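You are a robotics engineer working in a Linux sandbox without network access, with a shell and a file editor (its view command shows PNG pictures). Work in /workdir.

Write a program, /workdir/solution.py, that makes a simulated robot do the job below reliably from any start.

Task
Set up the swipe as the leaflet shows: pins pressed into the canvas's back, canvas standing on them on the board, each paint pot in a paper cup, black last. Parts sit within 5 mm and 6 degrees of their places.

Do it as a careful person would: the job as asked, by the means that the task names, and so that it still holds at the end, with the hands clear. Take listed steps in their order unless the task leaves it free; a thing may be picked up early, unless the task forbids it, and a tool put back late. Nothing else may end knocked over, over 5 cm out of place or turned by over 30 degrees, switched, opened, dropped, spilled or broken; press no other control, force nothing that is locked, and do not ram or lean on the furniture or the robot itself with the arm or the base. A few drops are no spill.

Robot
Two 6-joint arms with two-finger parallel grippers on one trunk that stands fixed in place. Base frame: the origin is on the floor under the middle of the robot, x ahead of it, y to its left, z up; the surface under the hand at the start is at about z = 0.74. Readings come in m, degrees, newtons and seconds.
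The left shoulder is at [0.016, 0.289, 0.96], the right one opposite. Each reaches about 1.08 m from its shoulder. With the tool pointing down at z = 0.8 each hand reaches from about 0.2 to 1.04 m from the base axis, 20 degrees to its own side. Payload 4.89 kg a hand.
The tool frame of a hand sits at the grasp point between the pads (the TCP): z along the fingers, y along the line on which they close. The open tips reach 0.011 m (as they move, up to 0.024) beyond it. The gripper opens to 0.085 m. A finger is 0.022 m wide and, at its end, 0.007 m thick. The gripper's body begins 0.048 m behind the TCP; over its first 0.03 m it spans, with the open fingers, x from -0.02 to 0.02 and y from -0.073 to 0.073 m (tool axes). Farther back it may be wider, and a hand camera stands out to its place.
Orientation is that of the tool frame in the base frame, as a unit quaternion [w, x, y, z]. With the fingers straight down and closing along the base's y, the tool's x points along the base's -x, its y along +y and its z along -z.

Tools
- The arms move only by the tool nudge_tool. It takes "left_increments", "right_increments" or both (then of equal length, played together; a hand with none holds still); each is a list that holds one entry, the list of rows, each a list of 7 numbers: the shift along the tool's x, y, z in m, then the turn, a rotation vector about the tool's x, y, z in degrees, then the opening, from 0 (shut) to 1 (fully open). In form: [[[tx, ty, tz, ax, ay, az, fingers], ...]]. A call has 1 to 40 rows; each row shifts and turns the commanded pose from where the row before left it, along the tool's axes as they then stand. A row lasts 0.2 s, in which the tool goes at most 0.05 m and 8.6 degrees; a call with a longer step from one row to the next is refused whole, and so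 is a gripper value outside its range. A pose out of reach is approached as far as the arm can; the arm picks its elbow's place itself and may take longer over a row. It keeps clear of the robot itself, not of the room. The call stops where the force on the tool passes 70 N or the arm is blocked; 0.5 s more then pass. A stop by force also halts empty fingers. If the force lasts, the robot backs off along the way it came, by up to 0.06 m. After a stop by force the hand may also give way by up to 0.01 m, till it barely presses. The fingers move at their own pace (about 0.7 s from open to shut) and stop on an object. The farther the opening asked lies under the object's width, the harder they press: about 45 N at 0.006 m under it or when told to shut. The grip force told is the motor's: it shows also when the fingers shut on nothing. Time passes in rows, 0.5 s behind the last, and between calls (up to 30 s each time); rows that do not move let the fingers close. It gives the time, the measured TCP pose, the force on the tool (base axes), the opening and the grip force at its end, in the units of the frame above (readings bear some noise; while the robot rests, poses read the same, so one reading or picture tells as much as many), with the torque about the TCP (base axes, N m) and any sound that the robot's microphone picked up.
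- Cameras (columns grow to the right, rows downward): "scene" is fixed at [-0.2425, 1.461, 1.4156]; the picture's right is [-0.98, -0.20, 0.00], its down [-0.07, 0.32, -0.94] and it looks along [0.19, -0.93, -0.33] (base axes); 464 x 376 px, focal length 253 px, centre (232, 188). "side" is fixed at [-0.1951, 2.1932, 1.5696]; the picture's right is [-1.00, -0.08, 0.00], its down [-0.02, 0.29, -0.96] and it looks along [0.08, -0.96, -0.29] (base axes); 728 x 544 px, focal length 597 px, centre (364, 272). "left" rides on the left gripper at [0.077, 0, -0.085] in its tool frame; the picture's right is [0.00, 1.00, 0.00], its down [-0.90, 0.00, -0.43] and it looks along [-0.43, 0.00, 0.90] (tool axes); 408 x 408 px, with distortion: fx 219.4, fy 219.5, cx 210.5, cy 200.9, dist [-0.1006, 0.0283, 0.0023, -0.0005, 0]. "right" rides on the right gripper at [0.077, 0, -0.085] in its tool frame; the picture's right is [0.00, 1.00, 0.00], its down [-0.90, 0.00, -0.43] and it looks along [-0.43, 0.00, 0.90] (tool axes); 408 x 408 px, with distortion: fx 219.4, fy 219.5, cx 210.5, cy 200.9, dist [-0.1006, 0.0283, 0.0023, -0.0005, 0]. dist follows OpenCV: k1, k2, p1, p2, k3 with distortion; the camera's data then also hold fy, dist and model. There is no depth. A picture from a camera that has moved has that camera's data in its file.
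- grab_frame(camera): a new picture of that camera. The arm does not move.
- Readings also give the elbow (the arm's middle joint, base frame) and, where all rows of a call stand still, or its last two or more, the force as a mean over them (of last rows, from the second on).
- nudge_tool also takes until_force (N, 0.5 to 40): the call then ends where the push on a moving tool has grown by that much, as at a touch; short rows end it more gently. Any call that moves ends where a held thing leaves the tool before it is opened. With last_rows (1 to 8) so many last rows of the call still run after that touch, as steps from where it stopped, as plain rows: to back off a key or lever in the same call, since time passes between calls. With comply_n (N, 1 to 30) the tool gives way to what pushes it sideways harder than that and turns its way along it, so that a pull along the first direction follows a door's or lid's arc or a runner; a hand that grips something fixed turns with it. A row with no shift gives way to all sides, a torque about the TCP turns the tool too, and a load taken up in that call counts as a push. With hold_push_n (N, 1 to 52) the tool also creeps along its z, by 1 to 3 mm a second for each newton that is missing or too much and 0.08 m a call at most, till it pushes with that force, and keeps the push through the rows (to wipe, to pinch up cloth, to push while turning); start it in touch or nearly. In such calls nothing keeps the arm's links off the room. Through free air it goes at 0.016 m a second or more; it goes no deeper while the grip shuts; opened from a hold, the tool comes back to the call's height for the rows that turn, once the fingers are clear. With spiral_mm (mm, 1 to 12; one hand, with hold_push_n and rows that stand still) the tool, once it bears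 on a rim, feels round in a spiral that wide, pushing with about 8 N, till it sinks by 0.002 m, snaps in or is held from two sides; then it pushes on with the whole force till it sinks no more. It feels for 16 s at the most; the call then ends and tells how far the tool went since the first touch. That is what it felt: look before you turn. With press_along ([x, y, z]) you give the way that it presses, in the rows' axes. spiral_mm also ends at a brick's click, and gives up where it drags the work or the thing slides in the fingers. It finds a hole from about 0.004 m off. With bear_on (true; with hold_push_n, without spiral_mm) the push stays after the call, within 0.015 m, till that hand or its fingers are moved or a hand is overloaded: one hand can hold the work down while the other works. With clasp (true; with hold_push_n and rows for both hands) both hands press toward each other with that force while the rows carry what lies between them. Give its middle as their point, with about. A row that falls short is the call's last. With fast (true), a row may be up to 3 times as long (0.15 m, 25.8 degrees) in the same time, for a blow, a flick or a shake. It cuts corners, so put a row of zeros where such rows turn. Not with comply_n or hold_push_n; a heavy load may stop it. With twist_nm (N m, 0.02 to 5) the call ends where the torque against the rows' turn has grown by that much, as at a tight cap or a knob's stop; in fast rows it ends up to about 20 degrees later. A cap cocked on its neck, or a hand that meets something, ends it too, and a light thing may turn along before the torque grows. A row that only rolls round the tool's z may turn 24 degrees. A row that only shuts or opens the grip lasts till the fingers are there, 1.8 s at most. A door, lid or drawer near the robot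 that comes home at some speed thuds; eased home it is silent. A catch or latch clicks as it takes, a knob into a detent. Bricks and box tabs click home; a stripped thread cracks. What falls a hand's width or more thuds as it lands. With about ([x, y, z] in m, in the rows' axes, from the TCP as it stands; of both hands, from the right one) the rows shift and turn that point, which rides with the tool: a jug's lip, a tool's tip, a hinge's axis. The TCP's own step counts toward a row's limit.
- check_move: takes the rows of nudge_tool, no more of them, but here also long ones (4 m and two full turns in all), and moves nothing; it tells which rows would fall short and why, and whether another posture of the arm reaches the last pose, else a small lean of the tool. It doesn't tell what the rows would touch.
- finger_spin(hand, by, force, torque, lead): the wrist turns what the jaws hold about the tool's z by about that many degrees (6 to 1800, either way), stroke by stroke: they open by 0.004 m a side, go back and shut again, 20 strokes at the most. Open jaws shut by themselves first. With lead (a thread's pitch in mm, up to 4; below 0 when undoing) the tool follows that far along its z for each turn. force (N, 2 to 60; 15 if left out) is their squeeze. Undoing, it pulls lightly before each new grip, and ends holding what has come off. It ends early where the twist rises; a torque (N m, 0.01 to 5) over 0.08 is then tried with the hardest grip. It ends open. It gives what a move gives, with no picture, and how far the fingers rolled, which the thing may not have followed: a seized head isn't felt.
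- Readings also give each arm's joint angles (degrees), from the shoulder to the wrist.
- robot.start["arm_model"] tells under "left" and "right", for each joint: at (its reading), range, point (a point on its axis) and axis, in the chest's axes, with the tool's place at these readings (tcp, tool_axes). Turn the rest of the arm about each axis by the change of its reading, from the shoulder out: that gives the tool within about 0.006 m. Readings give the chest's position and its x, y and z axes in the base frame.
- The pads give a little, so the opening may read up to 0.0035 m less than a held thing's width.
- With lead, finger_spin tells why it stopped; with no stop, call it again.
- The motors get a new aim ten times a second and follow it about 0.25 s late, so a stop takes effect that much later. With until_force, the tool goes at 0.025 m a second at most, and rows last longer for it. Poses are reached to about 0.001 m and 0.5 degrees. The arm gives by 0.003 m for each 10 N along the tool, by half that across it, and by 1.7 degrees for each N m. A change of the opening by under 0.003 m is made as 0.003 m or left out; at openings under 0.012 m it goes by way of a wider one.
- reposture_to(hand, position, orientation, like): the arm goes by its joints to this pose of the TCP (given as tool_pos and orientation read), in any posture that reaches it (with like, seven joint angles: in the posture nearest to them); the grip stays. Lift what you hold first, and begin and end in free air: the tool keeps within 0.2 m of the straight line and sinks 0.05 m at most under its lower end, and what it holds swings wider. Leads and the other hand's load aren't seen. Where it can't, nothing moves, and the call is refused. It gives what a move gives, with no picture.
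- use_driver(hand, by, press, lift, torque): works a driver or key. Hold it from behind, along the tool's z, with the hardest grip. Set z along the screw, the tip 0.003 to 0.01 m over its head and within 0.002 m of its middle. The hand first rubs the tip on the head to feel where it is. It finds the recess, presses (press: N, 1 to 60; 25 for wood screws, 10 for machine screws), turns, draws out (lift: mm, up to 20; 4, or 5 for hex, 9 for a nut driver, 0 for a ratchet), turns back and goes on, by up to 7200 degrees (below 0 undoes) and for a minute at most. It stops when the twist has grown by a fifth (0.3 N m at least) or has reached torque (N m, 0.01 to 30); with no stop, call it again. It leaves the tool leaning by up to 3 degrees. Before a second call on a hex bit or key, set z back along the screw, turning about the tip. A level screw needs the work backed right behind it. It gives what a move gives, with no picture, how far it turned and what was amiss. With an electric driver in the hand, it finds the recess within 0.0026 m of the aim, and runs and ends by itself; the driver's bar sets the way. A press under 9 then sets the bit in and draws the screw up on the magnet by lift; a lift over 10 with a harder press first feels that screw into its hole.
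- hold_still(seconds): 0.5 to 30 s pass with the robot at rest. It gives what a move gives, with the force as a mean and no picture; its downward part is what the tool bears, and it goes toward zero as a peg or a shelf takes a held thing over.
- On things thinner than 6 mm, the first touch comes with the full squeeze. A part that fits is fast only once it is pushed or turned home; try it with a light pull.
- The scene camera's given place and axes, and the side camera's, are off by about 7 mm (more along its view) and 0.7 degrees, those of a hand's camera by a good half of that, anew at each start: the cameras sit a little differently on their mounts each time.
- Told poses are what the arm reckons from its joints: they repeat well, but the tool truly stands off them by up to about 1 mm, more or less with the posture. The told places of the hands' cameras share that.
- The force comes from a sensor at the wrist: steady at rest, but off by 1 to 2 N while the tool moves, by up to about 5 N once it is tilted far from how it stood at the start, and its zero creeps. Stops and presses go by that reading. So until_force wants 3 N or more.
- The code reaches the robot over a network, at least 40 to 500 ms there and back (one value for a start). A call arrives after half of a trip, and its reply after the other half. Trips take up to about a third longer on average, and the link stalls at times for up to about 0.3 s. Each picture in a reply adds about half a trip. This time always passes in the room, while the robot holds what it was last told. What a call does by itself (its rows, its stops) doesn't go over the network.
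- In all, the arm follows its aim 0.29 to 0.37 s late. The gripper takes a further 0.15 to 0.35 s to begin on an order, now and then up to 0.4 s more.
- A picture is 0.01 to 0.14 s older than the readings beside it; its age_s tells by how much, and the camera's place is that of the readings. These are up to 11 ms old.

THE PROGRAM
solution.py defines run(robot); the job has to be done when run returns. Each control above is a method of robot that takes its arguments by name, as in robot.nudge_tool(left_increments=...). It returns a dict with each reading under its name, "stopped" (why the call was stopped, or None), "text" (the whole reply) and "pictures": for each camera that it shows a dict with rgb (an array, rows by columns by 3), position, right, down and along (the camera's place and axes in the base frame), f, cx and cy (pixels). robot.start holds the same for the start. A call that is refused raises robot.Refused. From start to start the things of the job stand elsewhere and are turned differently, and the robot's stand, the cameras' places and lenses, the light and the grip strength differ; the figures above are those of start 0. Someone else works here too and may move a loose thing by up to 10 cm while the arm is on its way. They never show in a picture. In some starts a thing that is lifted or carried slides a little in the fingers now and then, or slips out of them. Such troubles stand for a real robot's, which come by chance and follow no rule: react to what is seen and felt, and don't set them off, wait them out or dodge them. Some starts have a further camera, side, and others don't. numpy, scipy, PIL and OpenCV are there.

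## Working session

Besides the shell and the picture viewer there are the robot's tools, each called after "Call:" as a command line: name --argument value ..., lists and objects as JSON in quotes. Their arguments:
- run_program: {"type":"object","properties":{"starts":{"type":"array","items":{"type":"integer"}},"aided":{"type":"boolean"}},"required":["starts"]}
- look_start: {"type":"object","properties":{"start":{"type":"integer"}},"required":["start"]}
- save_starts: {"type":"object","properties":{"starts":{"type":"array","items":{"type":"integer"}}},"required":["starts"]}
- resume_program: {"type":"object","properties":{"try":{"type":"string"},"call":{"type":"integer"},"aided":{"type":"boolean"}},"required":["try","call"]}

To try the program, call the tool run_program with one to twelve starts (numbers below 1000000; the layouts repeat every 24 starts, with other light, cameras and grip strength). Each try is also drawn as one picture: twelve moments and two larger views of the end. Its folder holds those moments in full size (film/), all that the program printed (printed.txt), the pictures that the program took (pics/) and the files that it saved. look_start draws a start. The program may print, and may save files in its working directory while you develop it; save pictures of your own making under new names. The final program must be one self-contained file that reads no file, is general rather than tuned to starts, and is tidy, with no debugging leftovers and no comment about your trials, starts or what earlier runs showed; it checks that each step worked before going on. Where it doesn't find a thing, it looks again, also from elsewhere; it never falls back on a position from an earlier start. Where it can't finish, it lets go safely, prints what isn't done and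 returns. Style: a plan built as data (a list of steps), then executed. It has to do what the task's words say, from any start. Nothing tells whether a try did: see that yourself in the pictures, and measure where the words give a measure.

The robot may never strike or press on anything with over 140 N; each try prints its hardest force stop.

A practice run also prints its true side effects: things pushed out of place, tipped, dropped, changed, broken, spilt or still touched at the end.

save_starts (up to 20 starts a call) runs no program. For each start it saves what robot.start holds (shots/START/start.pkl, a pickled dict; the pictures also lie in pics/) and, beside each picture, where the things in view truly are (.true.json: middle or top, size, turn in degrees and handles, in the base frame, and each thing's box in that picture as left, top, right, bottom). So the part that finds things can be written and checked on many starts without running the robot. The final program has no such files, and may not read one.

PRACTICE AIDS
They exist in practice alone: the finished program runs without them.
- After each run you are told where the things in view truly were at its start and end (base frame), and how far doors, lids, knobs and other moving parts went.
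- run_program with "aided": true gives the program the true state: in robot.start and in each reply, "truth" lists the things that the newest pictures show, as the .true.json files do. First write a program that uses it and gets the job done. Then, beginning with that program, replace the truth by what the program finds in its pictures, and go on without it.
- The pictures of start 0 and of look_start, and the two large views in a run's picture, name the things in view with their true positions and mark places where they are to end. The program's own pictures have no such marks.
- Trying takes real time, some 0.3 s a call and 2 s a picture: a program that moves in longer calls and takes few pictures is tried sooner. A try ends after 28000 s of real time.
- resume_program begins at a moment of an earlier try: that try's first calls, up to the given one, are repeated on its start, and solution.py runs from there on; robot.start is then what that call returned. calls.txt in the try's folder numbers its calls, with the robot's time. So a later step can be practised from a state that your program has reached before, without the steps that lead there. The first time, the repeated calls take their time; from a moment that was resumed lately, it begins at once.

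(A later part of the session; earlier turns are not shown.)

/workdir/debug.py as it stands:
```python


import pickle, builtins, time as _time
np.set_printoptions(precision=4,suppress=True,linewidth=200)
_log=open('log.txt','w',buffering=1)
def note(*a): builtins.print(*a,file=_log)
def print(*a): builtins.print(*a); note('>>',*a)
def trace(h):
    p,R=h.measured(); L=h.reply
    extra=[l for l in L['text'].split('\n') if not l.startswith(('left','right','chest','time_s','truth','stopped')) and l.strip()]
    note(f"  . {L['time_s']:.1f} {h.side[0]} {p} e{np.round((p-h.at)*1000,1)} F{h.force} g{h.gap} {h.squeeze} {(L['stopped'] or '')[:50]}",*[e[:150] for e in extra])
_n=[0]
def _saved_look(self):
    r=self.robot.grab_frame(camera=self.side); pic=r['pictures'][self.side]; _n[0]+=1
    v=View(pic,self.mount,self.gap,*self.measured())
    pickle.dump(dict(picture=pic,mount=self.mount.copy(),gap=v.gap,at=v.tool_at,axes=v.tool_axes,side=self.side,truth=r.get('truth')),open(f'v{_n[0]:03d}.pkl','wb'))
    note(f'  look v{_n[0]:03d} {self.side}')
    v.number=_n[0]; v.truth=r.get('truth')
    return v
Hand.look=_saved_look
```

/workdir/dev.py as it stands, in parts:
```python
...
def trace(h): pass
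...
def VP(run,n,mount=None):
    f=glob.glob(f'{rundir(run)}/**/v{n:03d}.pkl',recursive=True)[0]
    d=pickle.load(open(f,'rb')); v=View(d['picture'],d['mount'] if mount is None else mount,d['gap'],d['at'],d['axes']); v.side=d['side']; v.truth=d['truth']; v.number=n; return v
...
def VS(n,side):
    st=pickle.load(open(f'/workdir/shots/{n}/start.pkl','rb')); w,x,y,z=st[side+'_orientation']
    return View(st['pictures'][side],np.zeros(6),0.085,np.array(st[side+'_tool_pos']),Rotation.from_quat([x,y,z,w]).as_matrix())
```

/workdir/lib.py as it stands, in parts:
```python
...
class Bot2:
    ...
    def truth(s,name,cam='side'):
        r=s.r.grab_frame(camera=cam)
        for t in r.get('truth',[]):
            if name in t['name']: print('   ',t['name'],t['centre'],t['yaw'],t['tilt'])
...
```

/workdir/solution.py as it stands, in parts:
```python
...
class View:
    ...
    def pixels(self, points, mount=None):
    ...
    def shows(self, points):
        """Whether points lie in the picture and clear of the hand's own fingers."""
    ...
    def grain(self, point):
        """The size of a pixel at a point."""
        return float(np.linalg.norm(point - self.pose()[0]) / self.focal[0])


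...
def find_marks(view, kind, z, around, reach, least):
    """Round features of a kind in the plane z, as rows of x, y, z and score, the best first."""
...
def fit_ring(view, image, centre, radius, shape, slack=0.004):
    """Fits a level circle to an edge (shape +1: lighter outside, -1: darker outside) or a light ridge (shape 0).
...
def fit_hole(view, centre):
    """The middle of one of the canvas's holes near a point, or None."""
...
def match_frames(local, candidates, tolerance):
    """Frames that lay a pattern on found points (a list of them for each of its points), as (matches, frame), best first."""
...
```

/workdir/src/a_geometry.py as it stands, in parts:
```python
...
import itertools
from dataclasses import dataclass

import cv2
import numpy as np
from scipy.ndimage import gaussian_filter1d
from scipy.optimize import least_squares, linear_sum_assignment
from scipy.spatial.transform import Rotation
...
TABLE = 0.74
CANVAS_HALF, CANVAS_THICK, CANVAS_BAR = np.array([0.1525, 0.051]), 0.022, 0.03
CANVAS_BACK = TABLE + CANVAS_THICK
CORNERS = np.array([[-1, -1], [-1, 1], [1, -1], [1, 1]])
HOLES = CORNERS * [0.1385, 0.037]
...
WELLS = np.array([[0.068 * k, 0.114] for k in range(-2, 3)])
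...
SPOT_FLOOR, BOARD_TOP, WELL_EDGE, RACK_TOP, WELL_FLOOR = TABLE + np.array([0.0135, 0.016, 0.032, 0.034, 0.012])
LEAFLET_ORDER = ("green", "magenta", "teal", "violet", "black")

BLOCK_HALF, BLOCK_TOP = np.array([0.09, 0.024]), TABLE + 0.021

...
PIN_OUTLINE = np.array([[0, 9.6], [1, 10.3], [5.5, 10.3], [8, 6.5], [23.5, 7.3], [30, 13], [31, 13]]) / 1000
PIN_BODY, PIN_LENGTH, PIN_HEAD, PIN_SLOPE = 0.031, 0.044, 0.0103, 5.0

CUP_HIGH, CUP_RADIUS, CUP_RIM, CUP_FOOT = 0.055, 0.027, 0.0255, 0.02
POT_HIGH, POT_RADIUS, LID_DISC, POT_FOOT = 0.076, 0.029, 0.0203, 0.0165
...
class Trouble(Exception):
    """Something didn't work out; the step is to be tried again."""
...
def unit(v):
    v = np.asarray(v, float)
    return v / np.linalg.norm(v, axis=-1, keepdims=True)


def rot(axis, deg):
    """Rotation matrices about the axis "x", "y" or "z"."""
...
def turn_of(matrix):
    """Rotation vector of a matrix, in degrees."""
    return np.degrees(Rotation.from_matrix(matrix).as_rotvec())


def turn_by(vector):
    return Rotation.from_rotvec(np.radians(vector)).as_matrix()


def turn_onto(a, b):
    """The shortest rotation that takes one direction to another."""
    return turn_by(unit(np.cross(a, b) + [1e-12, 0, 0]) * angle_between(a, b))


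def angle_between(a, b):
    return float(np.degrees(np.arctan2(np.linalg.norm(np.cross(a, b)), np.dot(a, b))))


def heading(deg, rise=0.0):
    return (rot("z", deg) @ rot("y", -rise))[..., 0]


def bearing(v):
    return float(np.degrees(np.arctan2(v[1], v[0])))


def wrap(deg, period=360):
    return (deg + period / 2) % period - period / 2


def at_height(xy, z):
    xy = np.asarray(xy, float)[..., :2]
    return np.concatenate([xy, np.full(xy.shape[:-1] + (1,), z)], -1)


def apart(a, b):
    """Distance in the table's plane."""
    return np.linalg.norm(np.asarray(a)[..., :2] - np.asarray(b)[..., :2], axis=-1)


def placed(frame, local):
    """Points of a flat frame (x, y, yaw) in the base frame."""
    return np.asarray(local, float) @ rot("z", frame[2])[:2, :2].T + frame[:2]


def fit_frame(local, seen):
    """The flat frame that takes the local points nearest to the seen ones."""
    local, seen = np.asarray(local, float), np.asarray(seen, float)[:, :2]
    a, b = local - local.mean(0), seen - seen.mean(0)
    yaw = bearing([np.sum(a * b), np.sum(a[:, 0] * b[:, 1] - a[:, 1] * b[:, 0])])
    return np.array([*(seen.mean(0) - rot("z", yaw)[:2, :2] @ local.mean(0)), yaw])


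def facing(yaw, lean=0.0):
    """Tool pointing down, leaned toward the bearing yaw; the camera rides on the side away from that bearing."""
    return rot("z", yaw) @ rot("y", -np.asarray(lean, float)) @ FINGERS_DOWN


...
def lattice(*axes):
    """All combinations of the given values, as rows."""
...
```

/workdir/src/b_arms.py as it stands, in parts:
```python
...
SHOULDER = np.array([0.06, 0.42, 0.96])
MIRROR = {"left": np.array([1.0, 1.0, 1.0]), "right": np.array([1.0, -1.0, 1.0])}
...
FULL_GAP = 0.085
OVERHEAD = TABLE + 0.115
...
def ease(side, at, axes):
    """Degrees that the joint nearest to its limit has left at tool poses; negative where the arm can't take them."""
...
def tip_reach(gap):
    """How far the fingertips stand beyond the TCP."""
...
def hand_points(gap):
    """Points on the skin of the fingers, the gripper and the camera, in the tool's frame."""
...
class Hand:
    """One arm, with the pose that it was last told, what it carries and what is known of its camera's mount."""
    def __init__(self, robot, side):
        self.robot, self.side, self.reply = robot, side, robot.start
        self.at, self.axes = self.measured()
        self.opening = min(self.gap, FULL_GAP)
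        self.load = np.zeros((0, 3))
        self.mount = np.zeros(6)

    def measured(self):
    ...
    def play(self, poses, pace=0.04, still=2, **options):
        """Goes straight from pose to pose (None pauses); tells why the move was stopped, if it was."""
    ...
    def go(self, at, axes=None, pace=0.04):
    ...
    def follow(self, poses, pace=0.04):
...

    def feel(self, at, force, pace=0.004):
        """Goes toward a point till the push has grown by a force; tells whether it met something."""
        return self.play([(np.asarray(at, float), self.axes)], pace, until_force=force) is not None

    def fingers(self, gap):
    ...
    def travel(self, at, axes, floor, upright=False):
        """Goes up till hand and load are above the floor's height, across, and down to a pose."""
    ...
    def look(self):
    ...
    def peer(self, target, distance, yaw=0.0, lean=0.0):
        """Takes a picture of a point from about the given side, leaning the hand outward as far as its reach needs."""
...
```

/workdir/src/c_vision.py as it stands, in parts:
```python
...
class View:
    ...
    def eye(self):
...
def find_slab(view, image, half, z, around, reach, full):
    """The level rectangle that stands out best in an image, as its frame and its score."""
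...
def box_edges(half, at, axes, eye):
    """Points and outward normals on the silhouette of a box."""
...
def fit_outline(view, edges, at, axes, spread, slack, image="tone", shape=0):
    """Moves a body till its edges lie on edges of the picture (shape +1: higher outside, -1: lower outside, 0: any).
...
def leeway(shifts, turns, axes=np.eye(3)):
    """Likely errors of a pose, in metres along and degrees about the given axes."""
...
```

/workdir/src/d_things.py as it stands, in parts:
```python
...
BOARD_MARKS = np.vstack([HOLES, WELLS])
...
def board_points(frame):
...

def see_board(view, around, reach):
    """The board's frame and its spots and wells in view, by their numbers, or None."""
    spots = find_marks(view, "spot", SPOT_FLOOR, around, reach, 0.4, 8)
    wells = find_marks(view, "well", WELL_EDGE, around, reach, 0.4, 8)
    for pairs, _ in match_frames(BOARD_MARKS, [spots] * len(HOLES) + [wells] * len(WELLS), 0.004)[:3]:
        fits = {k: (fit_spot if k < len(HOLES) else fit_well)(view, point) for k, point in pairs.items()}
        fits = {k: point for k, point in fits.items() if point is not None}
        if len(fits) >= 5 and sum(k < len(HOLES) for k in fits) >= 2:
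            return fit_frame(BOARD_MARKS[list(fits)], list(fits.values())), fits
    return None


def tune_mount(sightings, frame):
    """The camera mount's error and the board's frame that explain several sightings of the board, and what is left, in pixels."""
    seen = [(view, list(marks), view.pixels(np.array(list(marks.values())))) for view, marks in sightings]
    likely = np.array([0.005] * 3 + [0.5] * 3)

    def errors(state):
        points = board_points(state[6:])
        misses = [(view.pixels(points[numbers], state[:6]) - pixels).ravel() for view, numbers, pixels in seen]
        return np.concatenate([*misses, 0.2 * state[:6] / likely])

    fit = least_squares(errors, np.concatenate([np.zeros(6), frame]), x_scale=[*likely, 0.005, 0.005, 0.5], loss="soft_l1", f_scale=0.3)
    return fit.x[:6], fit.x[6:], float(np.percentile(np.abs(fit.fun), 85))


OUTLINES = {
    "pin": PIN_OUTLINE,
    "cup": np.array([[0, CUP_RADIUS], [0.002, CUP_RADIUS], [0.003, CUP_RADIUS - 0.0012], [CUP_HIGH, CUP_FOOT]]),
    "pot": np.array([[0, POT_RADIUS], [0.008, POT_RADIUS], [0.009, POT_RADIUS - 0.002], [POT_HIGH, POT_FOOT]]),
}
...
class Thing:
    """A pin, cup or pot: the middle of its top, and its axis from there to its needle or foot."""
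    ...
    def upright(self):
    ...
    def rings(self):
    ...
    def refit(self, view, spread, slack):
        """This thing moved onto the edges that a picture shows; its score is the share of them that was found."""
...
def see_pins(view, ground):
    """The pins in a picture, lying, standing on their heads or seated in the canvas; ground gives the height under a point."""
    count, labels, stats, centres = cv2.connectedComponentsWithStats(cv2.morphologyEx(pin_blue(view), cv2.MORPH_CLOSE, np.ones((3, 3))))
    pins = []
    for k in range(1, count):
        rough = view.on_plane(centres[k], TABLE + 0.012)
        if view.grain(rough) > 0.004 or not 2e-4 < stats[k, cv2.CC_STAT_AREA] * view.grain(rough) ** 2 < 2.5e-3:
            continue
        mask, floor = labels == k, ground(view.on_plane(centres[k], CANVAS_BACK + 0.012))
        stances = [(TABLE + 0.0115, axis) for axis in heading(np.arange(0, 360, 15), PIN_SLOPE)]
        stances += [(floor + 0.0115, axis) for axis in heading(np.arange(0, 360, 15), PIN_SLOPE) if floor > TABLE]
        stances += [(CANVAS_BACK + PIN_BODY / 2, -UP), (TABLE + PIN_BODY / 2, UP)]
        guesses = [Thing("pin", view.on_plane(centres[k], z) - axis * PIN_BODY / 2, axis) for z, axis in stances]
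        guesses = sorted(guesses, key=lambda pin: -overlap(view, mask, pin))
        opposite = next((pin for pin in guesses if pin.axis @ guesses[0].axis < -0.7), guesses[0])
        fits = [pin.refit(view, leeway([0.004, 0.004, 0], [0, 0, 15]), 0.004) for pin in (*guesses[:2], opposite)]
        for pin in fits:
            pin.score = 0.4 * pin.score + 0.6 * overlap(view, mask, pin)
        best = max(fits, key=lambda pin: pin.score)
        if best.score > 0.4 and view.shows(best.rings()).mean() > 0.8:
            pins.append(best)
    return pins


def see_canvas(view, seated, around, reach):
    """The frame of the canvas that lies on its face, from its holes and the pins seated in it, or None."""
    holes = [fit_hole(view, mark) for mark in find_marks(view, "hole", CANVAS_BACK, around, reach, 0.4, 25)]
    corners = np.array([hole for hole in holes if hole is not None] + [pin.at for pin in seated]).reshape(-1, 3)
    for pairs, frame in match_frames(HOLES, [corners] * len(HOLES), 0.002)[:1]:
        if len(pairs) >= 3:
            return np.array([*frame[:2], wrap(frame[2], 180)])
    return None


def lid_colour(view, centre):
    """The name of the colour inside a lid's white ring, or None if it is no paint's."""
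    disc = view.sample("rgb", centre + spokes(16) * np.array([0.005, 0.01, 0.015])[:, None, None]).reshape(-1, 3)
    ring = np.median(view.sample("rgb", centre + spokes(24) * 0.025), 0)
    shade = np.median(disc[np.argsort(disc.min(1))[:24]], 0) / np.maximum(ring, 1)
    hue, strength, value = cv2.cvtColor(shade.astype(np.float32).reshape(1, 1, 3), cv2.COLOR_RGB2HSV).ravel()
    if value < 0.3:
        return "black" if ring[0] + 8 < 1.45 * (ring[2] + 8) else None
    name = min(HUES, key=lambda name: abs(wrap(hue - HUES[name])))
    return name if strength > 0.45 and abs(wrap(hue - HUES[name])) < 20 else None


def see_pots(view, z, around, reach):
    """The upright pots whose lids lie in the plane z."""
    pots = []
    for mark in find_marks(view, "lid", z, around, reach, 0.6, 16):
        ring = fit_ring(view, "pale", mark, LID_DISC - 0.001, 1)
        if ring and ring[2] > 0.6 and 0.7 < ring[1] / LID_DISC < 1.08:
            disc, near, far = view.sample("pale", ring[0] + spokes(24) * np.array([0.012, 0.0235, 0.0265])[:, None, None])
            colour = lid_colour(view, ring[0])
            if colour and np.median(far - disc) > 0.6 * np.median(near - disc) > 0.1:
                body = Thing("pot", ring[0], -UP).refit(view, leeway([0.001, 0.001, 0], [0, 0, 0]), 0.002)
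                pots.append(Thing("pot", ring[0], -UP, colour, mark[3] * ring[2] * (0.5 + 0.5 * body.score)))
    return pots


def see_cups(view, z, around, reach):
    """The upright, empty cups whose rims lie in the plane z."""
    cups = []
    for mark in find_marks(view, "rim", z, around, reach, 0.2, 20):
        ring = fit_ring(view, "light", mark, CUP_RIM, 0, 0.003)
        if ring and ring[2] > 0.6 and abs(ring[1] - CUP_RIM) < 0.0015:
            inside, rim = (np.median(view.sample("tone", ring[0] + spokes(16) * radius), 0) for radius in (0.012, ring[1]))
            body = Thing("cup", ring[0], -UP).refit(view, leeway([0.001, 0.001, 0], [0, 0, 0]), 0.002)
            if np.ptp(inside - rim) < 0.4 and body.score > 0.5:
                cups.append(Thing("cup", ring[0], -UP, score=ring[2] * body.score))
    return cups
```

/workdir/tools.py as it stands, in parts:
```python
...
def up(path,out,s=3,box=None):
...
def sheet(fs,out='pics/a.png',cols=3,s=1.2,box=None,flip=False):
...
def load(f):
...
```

View /workdir/pics/a.png

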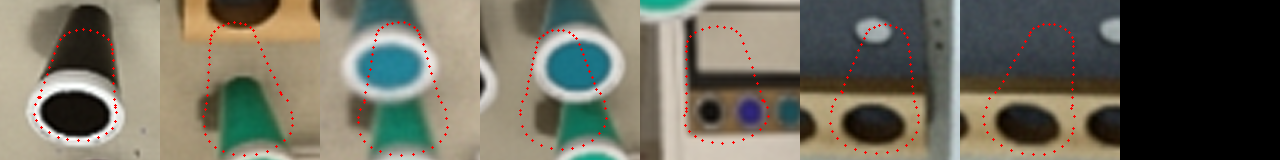

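```bash
cd /workdir; cat > src/e_scene.py <<'E'

# ---------------------------------------------------------------- what is known of the table

def clearance(points, prisms):
    """Distances of points from the nearest prism; a prism is x, y, yaw, two half sizes, a rounding and its top."""
    x, y = points[..., 0, None] - prisms[:, 0], points[..., 1, None] - prisms[:, 1]
    cos, sin = heading(prisms[:, 2]).T[:2]
    along, across = np.abs(x * cos + y * sin) - prisms[:, 3], np.abs(y * cos - x * sin) - prisms[:, 4]
    beside = np.hypot(np.maximum(along, 0), np.maximum(across, 0)) + np.minimum(np.maximum(along, across), 0) - prisms[:, 5]
    above = points[..., 2, None] - prisms[:, 6]
    return np.where(np.minimum(beside, above) > 0, np.hypot(beside, above), np.maximum(beside, above)).min(-1, initial=1.0)


def slab(frame, centre, half, top):
    return [*placed(frame, centre), frame[2], *half, 0.0, top]


class Scene:
    """The frames of the board, the block and the canvas (lying on its face, or standing on its pins), and the small things."""

    def __init__(self):
        self.board = self.block = self.lying = self.standing = None
        self.things = []

    def prisms(self, skip=()):
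        rows = []
        if self.board is not None:
            rows += [slab(self.board, [0, 0.045], [0.175, 0.1035], BOARD_TOP), slab(self.board, WELLS[2], [0.175, 0.035], RACK_TOP)]
        if self.block is not None:
            rows.append(slab(self.block, [0, 0], BLOCK_HALF, BLOCK_TOP))
        if self.standing is not None:
            rows.append(slab(self.standing, [0, 0], CANVAS_HALF, CANVAS_FACE))
        if self.lying is not None:
            for way in np.vstack([np.eye(2), -np.eye(2)]):
                bar = np.where(way, CANVAS_BAR / 2, CANVAS_HALF)
                rows.append(slab(self.lying, way * (CANVAS_HALF - bar), bar, CANVAS_BACK))
        for thing in self.things:
            if thing not in skip:
                length, radius = OUTLINES[thing.kind].max(0)
                top = thing.rings()[..., 2].max()
                rows.append([*thing.middle[:2], bearing(thing.axis), np.hypot(*thing.axis[:2]) * length / 2, 0, radius, top])
        return np.array(rows).reshape(-1, 7)

    def ground(self, point):
        """The height of what a pin would lie on at a point."""
        prisms = self.prisms(self.things)
        return max([TABLE] + [prism[6] for prism in prisms if clearance(at_height(point, TABLE), prism[None]) < 0])

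    def all(self, kind):
        return [thing for thing in self.things if thing.kind == kind]

    def nearest(self, kind, point, reach):
        return min((thing for thing in self.all(kind) if apart(thing.at, point) < reach), key=lambda thing: apart(thing.at, point), default=None)

    def home(self, kind, k):
        """A pin, cup or pot as it is to sit in its place number k."""
        frame, pattern = (self.lying, HOLES) if kind == "pin" else (self.board, WELLS)
        return Thing(kind, at_height(placed(frame, pattern[k]), SEATED[kind]), -UP)

    def seated(self, kind, k):
        """What sits in that place, if anything does."""
        home = self.home(kind, k)
        thing = self.nearest(kind, home.at, 0.008)
        return thing if thing and thing.upright and abs(thing.at[2] - home.at[2]) < 0.003 else None

    def loose(self, kind):
        seated = [self.seated(kind, k) for k in range(len(HOLES if kind == "pin" else WELLS))]
        return [thing for thing in self.all(kind) if thing not in seated]

E
cat > src/f_planner.py <<'E'

# ---------------------------------------------------------------- choosing grasps

@dataclass
class Style:
    """A way to hold a thing: where along its axis, how deep the tips go, the gaps (open, asked, expected) and the yaws off square."""
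    station: float
    depth: float
    opening: float
    closing: float
    width: float
    skews: tuple = (0,)
    cost: float = 0.0


STYLES = {
    "pin": [Style(0.003, 0.0088, 0.038, 0.012, 0.0195),
            Style(0.003, 0.0088, 0.027, 0.012, 0.0195, cost=1.0)],
    "cup": [Style(0.001, 0.014, 0.07, 0.048, 0.048), Style(0.001, 0.014, 0.062, 0.048, 0.048, cost=1.0)],
    "pot": [Style(0.004, 0.013, 0.074, 0.05, 0.057), Style(0.004, 0.013, 0.066, 0.05, 0.057, cost=1.0)],
}
# Ways to take a pin that is out of reach or hemmed in, good only for laying it down elsewhere.
PIN_RESCUES = [Style(0.015, 0.009, 0.05, 0.012, 0.024, (-40, -20, 20, 40), 2.0),
               Style(0.0155, -0.0035, 0.04, 0.024, 0.031, (90,), 3.0)]
LEANS = np.arange(-55.0, 56, 5)
PRESSING_LEANS = (-55.0, -50.0)


@dataclass
class Grasp:
    hand: Hand
    style: Style
    at: np.ndarray
    axes: np.ndarray
    cost: float


def pose_costs(prisms, hand, places, axes, gap, rise):
    """How awkward tool poses are, by the room that the joints and the fingers have; endless where there is none."""
    room = np.minimum(ease(hand.side, places, axes), ease(hand.side, places + UP * rise, axes))
    costs, able = np.full(len(places), np.inf), room > 1
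    if able.any():
        points = places[able, None] + hand_points(gap) @ axes[able].transpose(0, 2, 1)
        near = prisms[apart(prisms, places[0]) < 0.3 + prisms[:, 3]]
        low = points[..., 2] < near[:, 6].max(initial=TABLE) + 0.03
        free = np.full(low.shape, 0.03)
        free[low] = np.minimum(clearance(points[low], near), 0.03)
        free = np.where(points[..., 2].min(1) > TABLE + 0.0008, free.min(1), 0)
        costs[able] = np.where(free > 0.001, 0.01 / np.maximum(free, 0.001) + 10 / room[able], np.inf)
    return costs


def grip_place(thing, style, axes):
    """Where the TCP belongs for tool axes, so that the pads meet the thing at the style's station and depth."""
    sine, cosine = -axes[..., 2, 0], -axes[..., 2, 2]
    x = 0.0063 * sine
    z = tip_reach(style.width) - (style.depth - (0.011 - np.abs(x)) * np.abs(sine)) / cosine
    return thing.at + thing.axis * style.station - axes[..., 0] * x[..., None] - axes[..., 2] * z[..., None]


def grasps(scene, hands, thing, styles, leans=LEANS):
    """For each hand, style and lean the best grasp of a thing, the least awkward first."""
    found, prisms = [], scene.prisms([thing])
    for hand, style, lean in itertools.product(hands, styles, leans):
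        if abs(thing.axis[2]) > 0.9:
            turns = [np.arange(0.0, 360, 10)]
        else:
            turns = [bearing(thing.axis) + half + np.array(style.skews) for half in (0, 180)]
        for yaws in turns:
            axes = facing(yaws, lean)
            places = grip_place(thing, style, axes)
            costs = pose_costs(prisms, hand, places, axes, style.opening, RISES[thing.kind]) + style.cost + (lean / 40) ** 2
            best = costs.argmin()
            if np.isfinite(costs[best]):
                found.append(Grasp(hand, style, places[best], axes[best], costs[best]))
    return sorted(found, key=lambda grasp: grasp.cost)


def placings(scene, grasp, thing, goal):
    """The tool poses, all round, that bring a thing held in this grasp to a goal, with their costs and the thing's axes there."""
    axis = goal.axis
    if not goal.upright:
        along = thing.axis if abs(thing.axis[2]) < 0.9 else thing.axis[2] * grasp.axes[:, 2]
        axis = heading(bearing(along) + 180 * (thing.axis[2] > 0.9), np.degrees(np.arcsin(goal.axis[2])))
    turns = rot("z", np.arange(0.0, 360, 10)) @ turn_onto(thing.axis, axis)
    places, axes = goal.middle + turns @ (grasp.at - thing.middle), turns @ grasp.axes
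    gap = max(grasp.style.width, 2 * OUTLINES[thing.kind][0, 1]) + 0.01
    return places, axes, pose_costs(scene.prisms([thing]), grasp.hand, places, axes, gap, RISES[thing.kind]), turns @ thing.axis


def direct_grasp(scene, hands, thing, goal):
    """The best grasp that takes a thing to its goal in one go, or None; its cost includes that of the placing."""
    best = None
    for grasp in grasps(scene, hands, thing, STYLES[thing.kind], PRESSING_LEANS if thing.kind == "pin" else LEANS):
        if best and grasp.cost >= best.cost:
            break
        if thing.kind != "pin" or grasp.axes[:, 2] @ thing.axis > 0.6:
            grasp.cost += placings(scene, grasp, thing, goal)[2].min()
            if grasp.cost < (best.cost if best else np.inf):
                best = grasp
    return best


def way_station(scene, hands, thing, goal):
    """A grasp of a thing, and a free place on the table to leave it in, from which it goes to its goal in one go; or None."""
    spots = at_height(placed(scene.board, lattice(np.arange(-0.48, 0.49, 0.03), np.arange(-0.11, 0.2, 0.03))), TABLE)
    free = clearance(spots, scene.prisms([thing]))
    spots = spots[np.argsort(apart(spots, thing.at) + apart(spots, goal.at) + 10 * np.maximum(0.07 - free, 0))][:60:3]
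    options = grasps(scene, hands, thing, STYLES[thing.kind] + (PIN_RESCUES if thing.kind == "pin" else []))
    length = OUTLINES[thing.kind][-1, 0]
    others = Scene()
    vars(others).update(vars(scene), things=[other for other in scene.things if other is not thing])
    plans = []
    for grasp, spot in itertools.islice(itertools.product(options, spots), 120):
        axis, middle = (heading(0, PIN_SLOPE), PIN_LYING) if thing.kind == "pin" else (-UP, length / 2)
        middle = spot + UP * middle
        _, _, costs, ways = placings(scene, grasp, thing, Thing(thing.kind, middle - axis * length / 2, axis))
        for k in np.flatnonzero(np.isfinite(costs))[::3] if thing.kind == "pin" else np.flatnonzero(np.isfinite(costs))[:1]:
            left = Thing(thing.kind, middle - ways[k] * length / 2, ways[k], thing.colour)
            onward = direct_grasp(others, hands, left, goal)
            if onward:
                plans.append((grasp.cost + costs[k] + onward.cost, grasp, left))
        if len(plans) >= 3:
            break
    return min(plans, key=lambda plan: plan[0]) if plans else None

E
python - <<'E'
s=open('/workdir/src/a_geometry.py').read()
s=s.replace('''PIN_BODY, PIN_LENGTH, PIN_HEAD, PIN_SLOPE = 0.031, 0.044, 0.0103, 5.0
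''','''PIN_BODY, PIN_LENGTH, PIN_LYING, PIN_SLOPE = 0.031, 0.044, 0.0115, 5.0
CANVAS_FACE = SPOT_FLOOR + PIN_BODY + CANVAS_THICK
''')
s=s.replace('''
UP = np''','''
# The heights of the things' tops in their places, and how far they must be lifted to pass over the others.
SEATED = {"pin": CANVAS_BACK + PIN_BODY, "cup": WELL_FLOOR + CUP_HIGH, "pot": WELL_FLOOR + 0.005 + POT_HIGH}
RISES = {"pin": 0.05, "cup": 0.08, "pot": 0.08}

UP = np''')
open('/workdir/src/a_geometry.py','w').write(s)
s=open('/workdir/src/d_things.py').read()
s=s.replace('TABLE + 0.0115','TABLE + PIN_LYING').replace('floor + 0.0115','floor + PIN_LYING').replace('best.score > 0.4','best.score > 0.58')
s=s.replace("    return pots\n","    return [pot for pot in pots if pot.score > 0.45]\n").replace("    return cups\n","    return [cup for cup in cups if cup.score > 0.5]\n")
s=s.replace("np.ptp(inside - rim) < 0.4 and body.score > 0.5","np.ptp(inside - rim) < 0.4 and np.mean(rim - inside) < 1.9")
open('/workdir/src/d_things.py','w').write(s)
E
cat > t6.py <<'E'
exec(open('dev.py').read())
import sys
class H: 
    def __init__(s,side): s.side=side
HS=[H('left'),H('right')]
def layout(n):
    T=truth(n); S=Scene(); v=VS(n,'left'); seen=see_pins(v,lambda p:TABLE); alts=[]
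    for t in T:
        c=np.array(t['centre']); nm=t['name']
        if 'board' in nm: S.board=np.array([c[0]-0.045,c[1],-90])
        elif 'block' in nm: S.block=np.array([c[0],c[1],t['yaw']+90])
        elif 'canvas' in nm: S.lying=np.array([c[0],c[1],t['yaw']])
        elif 'cup' in nm: S.things.append(Thing('cup',at_height(c,0.795),-UP))
        elif 'pot' in nm: S.things.append(Thing('pot',at_height(c,0.816),-UP,nm.split()[0]))
        elif 'pin' in nm:
            m=[p for p in seen if apart(p.at+0.022*p.axis,c)<0.025]
            azs=[t['yaw']+107,t['yaw']-107]
            if m: azs=[bearing(m[0].axis)]; D.append(round(wrap(azs[0]-t['yaw'])))
            for az in azs:
                a=heading(az,5); alts.append(Thing('pin',at_height(c,0.752)-0.022*a,a,score=len(azs)))
            S.things.append(alts[-1])
    if S.board is None:
        r=see_board(VS(n,'left'),[0.8,0],0.4) or see_board(VS(n,'right'),[0.8,0],0.4); S.board=r[0] if r else None
    if S.block is None:
        f,sc=find_slab(v,'warm',BLOCK_HALF,BLOCK_TOP,[0.82,S.lying[1]+0.12],0.15,0.3); S.block=f
    return S,alts
D=[]
L=[layout(n) for n in range(24)]; print(sorted(D))
pickle.dump([({k:(x if k!='things' else [vars(t) for t in x]) for k,x in vars(S).items()},[vars(a) for a in A]) for S,A in L],open('layouts.pkl','wb'))
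print([n for n,(S,A) in enumerate(L) if S.board is None])
E
python t6.py
```

```text
[-111, -109, -108, -108, -108, -108, -107, -107, -107, -107, -107, -107, -107, -107, -106, -106, -106, -103, -89, -87, -82, -69, -60, -55, 86, 88, 105, 106, 106, 106, 106, 106, 106, 106, 106, 106, 106, 106, 107, 107, 108, 108, 108, 108, 110, 110]
[4, 6, 8, 11, 19, 23]
```

```bash
cd /workdir; cat > t7.py <<'E'
exec(open('dev.py').read())
import sys
class H: 
    def __init__(s,side): s.side=side
HS=[H('left'),H('right')]
def get(n):
    d,A=pickle.load(open('layouts.pkl','rb'))[n]; S=Scene(); vars(S).update(d); S.things=[Thing(**t) for t in d['things']]
    if S.board is None: S.board=np.array([(0.796 if S.block[0]<0.82 else 0.846)-0.045,S.block[1]-0.39,-90])
    return S,[Thing(**a) for a in A]
def desc(g): return f"{g.hand.side[0]}{round(np.degrees(np.arcsin(-g.axes[2,0])))}/{g.style.cost:.0f}:{g.cost:.1f}"
if __name__=='__main__':
  for n in range(24):
    S,A=get(n); out=[]; t0=time.time()
    base=list(S.things)
    for a in A:
        S.things=[t for t in base if t.kind!='pin' or apart(t.middle,a.middle)>0.02]+[a]
        goal=S.home('pin',2)
        g=direct_grasp(S,HS,a,goal)
        if g: out.append('D'); continue
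        w=way_station(S,HS,a,goal)
        out.append(desc(w[1]) if w else f"NONE{a.middle[:2].round(2)}az{bearing(a.axis):.0f}{'?' if a.score>1 else ''}")
    print(n,*out,round(time.time()-t0))
E
python t7.py
```

```text
0 D l-5/0:0.7 D l10/0:0.7 D l-30/2:3.6 1
1 D D D l5/0:0.6 l35/0:1.6 D 1
2 D D l15/0:0.9 D l-30/2:3.5 1
3 D D l30/0:1.3 D l5/3:5.1 l0/2:4.8 1
4 l0/0:0.5 D D D l-30/2:4.0 r25/0:2.8 1
5 D D D D l5/0:0.8 D 0
6 D l10/0:0.7 D D 0
7 D l0/0:0.5 l-5/0:1.7 l-45/0:3.0 r-25/2:3.5 l25/0:1.7 1
8 l-20/2:3.0 l0/0:2.6 NONE[0.78 0.41]az26 l-10/0:1.3 1
9 D l0/0:0.5 D l0/0:1.0 D D D D 1
10 D l-5/0:0.5 l-45/3:6.4 D 1
11 D D D l-15/2:3.1 D l10/0:0.7 D 0
12 D l10/0:0.9 D l25/2:3.3 D r-40/0:2.0 r25/0:1.7 1
13 D l-20/0:1.1 D l20/0:1.3 l10/0:1.5 l-30/3:4.8 l-45/3:6.4 1
14 D l0/2:4.8 l5/0:0.6 D NONE[0.89 0.45]az70? l0/0:2.0 1
15 l-15/0:0.9 l10/0:0.7 D l-45/3:7.7 r-30/2:5.6 r30/3:5.0 1
16 D D l-5/0:0.6 D D l-15/0:0.9 1
17 l-15/0:1.0 l5/0:1.1 l-10/0:1.2 l5/0:1.3 l-10/1:2.7 l10/3:6.9 2
18 D l5/0:0.6 D l10/0:1.7 l35/0:2.0 1
19 D l20/0:1.0 l-15/0:1.4 D l-5/0:0.7 1
20 NONE[0.81 0.36]az31? l-45/3:6.2 D l-40/2:4.0 l40/2:4.0 l-30/2:4.0 1
21 D D D l-5/2:3.3 l0/0:0.6 D 1
22 D l-30/0:3.4 r20/2:3.9 l25/2:3.5 l-20/0:1.9 1
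23 l0/2:6.9 l0/3:4.5 l10/0:0.9 l5/0:0.6 l0/2:2.9 2
```

```bash
cd /workdir; cat > t8.py <<'E'
exec(open('t7.py').read().split("if __name__")[0])
def plan_view(S,extra=(),box=(0.55,1.15,-0.05,0.6),res=0.0016):
    xs=np.arange(box[1],box[0],-res); ys=np.arange(box[3],box[2],-res)
    G=at_height(np.stack(np.meshgrid(xs,ys,indexing='ij'),-1),0.745)
    P=S.prisms(S.all('pin')); im=np.where(clearance(G,P)[...,None]<0,120,235).astype(np.uint8).repeat(3,2)
    px=lambda p: np.round(np.stack([(box[3]-p[...,1])/res,(box[1]-p[...,0])/res],-1)).astype(np.int32)
    for t in S.all('pin')+list(extra):
        r=px(t.rings())
        for a,b in zip(r,r[1:]): cv2.fillConvexPoly(im,cv2.convexHull(np.vstack([a,b])),(200,60,0) if t.score<2 else (200,160,120))
        cv2.line(im,px(t.at),px(t.at+t.axis*0.044),(0,0,0))
    return im
ims=[]
for n in (3,8,10,13,14,15,17,20,23):
    S,A=get(n); S.things=A; im=plan_view(S); cv2.putText(im,str(n),(3,20),0,0.7,(0,0,255),2); ims.append(im)
sheet(ims,cols=3,s=1)
E
python t8.py
```

```text
(no output)
```

View /workdir/pics/a.png

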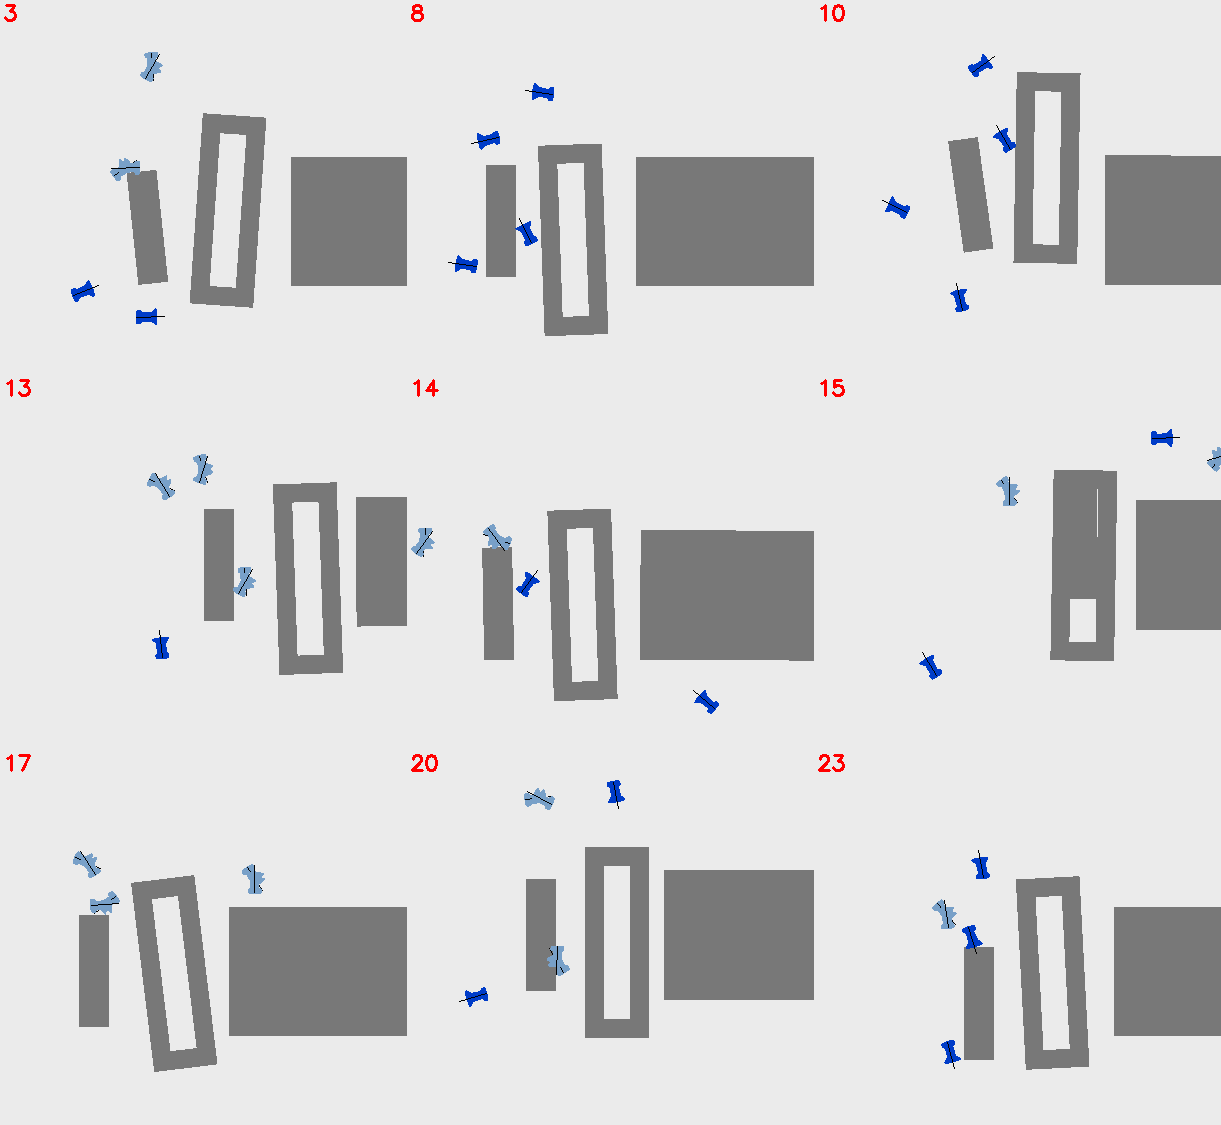

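```bash
cd /workdir; python - <<'E'
s=open('/workdir/src/b_arms.py').read()
s=s.replace('''    def feel(self, at, force, pace=0.004):
        """Goes toward a point till the push has grown by a force; tells whether it met something."""
        return self.play([(np.asarray(at, float), self.axes)], pace, until_force=force) is not None
''','''    def shift(self, by, pace=0.04):
        self.go(self.at + by, pace=pace)

    def arrive(self, at, axes, within=0.0006):
        """Goes to a near pose, making up for how far the arm stands off what it is told."""
        for _ in range(3):
            now, turned = self.measured()
            if np.linalg.norm(at - now) < within and np.linalg.norm(turn_of(axes @ turned.T)) < 0.6:
                break
            self.go(self.at + at - now, axes @ turned.T @ self.axes, 0.01)

    def feel(self, by, force, pace=0.005):
        """Goes on till the push has grown by a force; tells whether it met something."""
        return self.play([(self.at + by, self.axes)], pace, until_force=force) is not None
''')
s=s.replace('''        self.load = np.zeros((0, 3))
''','''        self.load = np.zeros((0, 3))
''')
open('/workdir/src/b_arms.py','w').write(s)

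s=open('/workdir/src/d_things.py').read()
a=s.index('def see_board'); b=s.index('def tune_mount')
s=s[:a]+'''def see_board(view, around, reach, filled=()):
    """The board's frame and its spots and wells in view, by their numbers, or None; filled gives the wells that hold cups."""
    spots = find_marks(view, "spot", SPOT_FLOOR, around, reach, 0.4, 8)
    wells = find_marks(view, "well", WELL_EDGE, around, reach, 0.4, 8)
    tops = np.array([[*thing.at, 0] for thing in filled]).reshape(-1, 4)
    for pairs, _ in match_frames(BOARD_MARKS, [spots] * len(HOLES) + [np.vstack([wells, tops])] * len(WELLS), 0.004)[:4]:
        fits = {k: (fit_spot if k < len(HOLES) else fit_well)(view, point) if point[3] else point[:3] for k, point in pairs.items()}
        fits = {k: point for k, point in fits.items() if point is not None}
        if len(fits) >= 5:
            frame = fit_frame(BOARD_MARKS[list(fits)], list(fits.values()))
            if min(fits) < len(HOLES) or abs(wrap(frame[2] + 90)) < 90:
                return frame, fits
    return None


'''+s[b:]
a=s.index('def see_canvas'); b=s.index('def lid_colour')
s=s[:a]+'''def fit_box(view, half, at, axes, spread, slack):
    return fit_outline(view, lambda *pose: box_edges(half, *pose), at, axes, spread, slack)


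def fit_slab(view, half, frame, top, slack):
    """A level box's frame, moved onto the edges that a picture shows, and the share of them that was found."""
    spread = leeway([slack / 2, slack / 2, 0], [0, 0, 300 * slack])
    at, axes, share = fit_box(view, half, at_height(frame, top - half[2]), rot("z", frame[2]), spread, slack)
    return np.array([*at[:2], bearing(axes[:, 0])]), share


def see_canvas(view, seated, around, reach):
    """The frame of the canvas that lies on its face, from its holes and the pins seated in it, or None."""
    holes = [fit_hole(view, mark) for mark in find_marks(view, "hole", CANVAS_BACK, around, reach, 0.35, 30)]
    corners = np.array([hole for hole in holes if hole is not None] + [pin.at for pin in seated]).reshape(-1, 3)
    for pairs, frame in match_frames(HOLES, [corners] * len(HOLES), 0.002)[:30]:
        outlined, share = fit_slab(view, CANVAS_BOX, frame, CANVAS_BACK, 0.003)
        if apart(outlined, frame) < 0.003 and share + 0.15 * len(pairs) > 1.0:
            return frame if len(pairs) > 2 else outlined
    return None


def see_slab(view, image, half, top, around, reach):
    """The frame of a level box that stands out in an image, or None."""
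    frame, score = find_slab(view, image, half[:2], top, around, reach, 0.25)
    frame, share = fit_slab(view, half, frame, top, 0.01)
    note("   slab", image, frame, round(score, 2), round(share, 2))
    return frame if score > 0.3 and share > 0.55 else None


'''+s[b:]
open('/workdir/src/d_things.py','w').write(s)

s=open('/workdir/src/a_geometry.py').read()
s=s.replace("CANVAS_BACK = TABLE + CANVAS_THICK\n","CANVAS_BOX, CANVAS_BACK = np.append(CANVAS_HALF, CANVAS_THICK / 2), TABLE + CANVAS_THICK\n")
s=s.replace("BLOCK_HALF, BLOCK_TOP = np.array([0.09, 0.024]), TABLE + 0.021","BLOCK_BOX, BLOCK_TOP = np.array([0.09, 0.024, 0.0105]), TABLE + 0.021")
open('/workdir/src/a_geometry.py','w').write(s)

s=open('/workdir/src/e_scene.py').read()
s=s.replace("BLOCK_HALF","BLOCK_BOX[:2]")
s+='''    def in_sight(self, view, thing):
        """Whether a picture ought to show a thing plainly."""
        ray = thing.at + unit(view.eye - thing.at) * np.linspace(0.01, 0.15, 15)[:, None]
        return view.grain(thing.at) < 0.0022 and view.shows(thing.rings()).all() and clearance(ray, self.prisms([thing])).min() > 0.01

    def merge(self, view, kind, found):
        """Takes in what a picture shows of one kind; when there are then more than the kit has, the doubtful ones go."""
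        for thing in self.all(kind):
            if any(apart(thing.middle, new.middle) < 1.4 * OUTLINES[kind][0, 1] for new in found):
                self.things.remove(thing)
            elif self.in_sight(view, thing):
                thing.score -= 0.5
        self.things += found
        for colour in {thing.colour for thing in found}:
            alike = sorted((thing for thing in self.all(kind) if thing.colour == colour), key=lambda thing: -thing.score)
            for thing in alike[KIT[kind]:]:
                if thing.score < 0.45:
                    self.things.remove(thing)

    def note_pins(self, view):
        pins = [pin for pin in see_pins(view, self.ground) if np.linalg.norm(pin.at[:2]) < 1.25]
        self.merge(view, "pin", pins)
        return pins

    def note_cups_and_pots(self, view, around, reach):
        """Takes in the cups and pots on the table and in the rack."""
        wells = placed(self.board, WELLS)
        found = {}
        for kind, see, high in (("pot", see_pots, POT_HIGH), ("cup", see_cups, CUP_HIGH)):
            found[kind] = []
            if apart(wells, around).min() < reach:
                found[kind] += [thing for thing in see(view, SEATED[kind], wells[2], 0.16) if apart(wells, thing.at).min() < 0.01]
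            found[kind] += [thing for thing in see(view, TABLE + high, around, reach) if self.ground(thing.at) == TABLE]
            racked = [at_height(wells, WELL_EDGE)] + [[thing.at] for thing in found[kind] if thing.at[2] > TABLE + high]
            for thing in list(found[kind]):
                others = np.vstack((racked if thing.at[2] < SEATED[kind] else racked[:kind == "pot"] or [np.zeros((0, 3))])
                                   + [pot.at for pot in found["pot"] if kind == "cup"])
                if len(others) and apart(view.pixels(others), view.pixels(thing.at)).min() * view.grain(thing.at) < 0.01:
                    found[kind].remove(thing)
            self.merge(view, kind, found[kind])
        return found["pot"] + found["cup"]

    def note_canvas(self, view, pins, around, reach):
        frame = see_canvas(view, [pin for pin in pins if pin.upright], around, reach)
        if frame is not None:
            last = 0 if self.lying is None else self.lying[2]
            self.lying, self.standing = np.array([*frame[:2], last + wrap(frame[2] - last, 180)]), None
        return frame is not None

    def note_block(self, view, around, reach):
        if self.block is not None:
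            if not view.shows(at_height(placed(self.block, CORNERS * BLOCK_BOX[:2]), BLOCK_TOP)).all():
                return
            frame, share = fit_slab(view, BLOCK_BOX, self.block, BLOCK_TOP, 0.004)
            if share > 0.55:
                self.block = frame
                return
        frame = see_slab(view, "warm", BLOCK_BOX, BLOCK_TOP, around, reach)
        if frame is not None and (self.block is not None or self.ground(frame) == TABLE):
            self.block = frame

    def confirm_board(self, view):
        """Whether a picture shows the board where it is thought to be; its frame is brought up to date."""
        points, marks = board_points(self.board), {}
        for k, point in enumerate(points):
            top = k >= len(HOLES) and (self.seated("pot", k - len(HOLES)) or self.seated("cup", k - len(HOLES)))
            if top:
                ring = fit_ring(view, "pale", top.at, LID_DISC, 1) if top.kind == "pot" else fit_ring(view, "light", top.at, CUP_RIM, 0, 0.003)
                if ring and ring[2] > 0.6 and apart(ring[0], top.at) < 0.003:
                    marks[k] = point
            else:
                mark = (fit_spot if k < len(HOLES) else fit_well)(view, point)
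                if mark is not None and apart(mark, point) < 0.003:
                    marks[k] = mark
        if len(marks) > 1:
            self.board = fit_frame(BOARD_MARKS[[*marks] * 4 + [*range(len(points))]], [*marks.values()] * 4 + [*points])
        note("   board marks", list(marks), self.board)
        return len(marks) > 1

'''
open('/workdir/src/e_scene.py','w').write(s)
s=open('/workdir/src/a_geometry.py').read()
s=s.replace('''RISES = ''','''KIT = {"pin": len(HOLES), "cup": len(WELLS), "pot": 1}
RISES = ''')
open('/workdir/src/a_geometry.py','w').write(s)
s=open('/workdir/src/f_planner.py').read()
s=s.replace("Style(0.0155, -0.0035, 0.04, 0.024, 0.031, (90,), 3.0)","Style(0.0155, -0.0045, 0.042, 0.024, 0.031, (65, 78, 90, 102, 115), 3.0)")
open('/workdir/src/f_planner.py','w').write(s)
E
cat > src/g_steps.py <<'E'

# ---------------------------------------------------------------- the work

RESTS = {"left": np.array([0.5, 0.55, 1.05]), "right": np.array([0.5, -0.55, 1.05])}
# Where the cameras search: points of the table, with the hand's yaw and lean.
VANTAGES = [(0.78, 0.15, 0, 6), (0.8, 0.38, 0, 6), (0.98, 0.3, 0, 20), (0.98, 0.0, 0, 20), (0.72, 0.3, 0, -6), (0.72, 0.0, 0, -6),
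            (0.85, 0.5, -60, 10), (0.85, 0.2, 60, 10), (0.85, 0.2, -70, 10)]
TUNING_VIEWS = [(0.3, 0, 0), (0.3, 85, -5), (0.3, -85, -5), (0.28, 0, 28)]
HOVER = 0.035
HANDOVER = np.array([0.745, 0.0, TABLE + 0.125])
TURNOVER = np.array([0.7, 0.0, TABLE + 0.25])
CANVAS_TILT, CANVAS_BITE = 6.0, 0.02


class Job:
    def __init__(self, robot):
        self.left, self.right = self.hands = Hand(robot, "left"), Hand(robot, "right")
        self.scene = Scene()
        self.tuned = []
        self.holder = self.held = self.style = None
        self.canvas_grip = {}

    # ------------------------------------------------------------ getting about

    def rest(self, hand):
        if np.linalg.norm(hand.at - RESTS[hand.side]) > 0.02:
            hand.travel(RESTS[hand.side], facing(0), OVERHEAD)

    def use(self, hand):
        """Gives a hand the table to itself."""
        self.rest(self.right if hand is self.left else self.left)
        return hand

    def hand_near(self, point):
        return self.use(self.holder or (self.left if point[1] > self.scene.board[1] + 0.05 else self.right))

    def move_over(self, hand, at, axes):
        """Travels to a pose, just high enough to pass over all that stands near the way."""
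        prisms = self.scene.prisms()
        way = at_height(np.linspace(hand.at, at, 12), TABLE)
        tops = [prism[6] for prism in prisms if clearance(way, prism[None]).min() < 0.16]
        hand.travel(at, axes, max([TABLE + 0.02, *tops]) + 0.018, upright=self.held is not None and self.held.kind != "pin")

    def overlook(self, hand, target, distance, yaw=0.0, lean=0.0):
        if not len(hand.load):
            hand.opening = FULL_GAP
        return hand.peer(at_height(target, TABLE), distance, yaw, lean)

    def search(self, hand, take_in, found, what, first=None):
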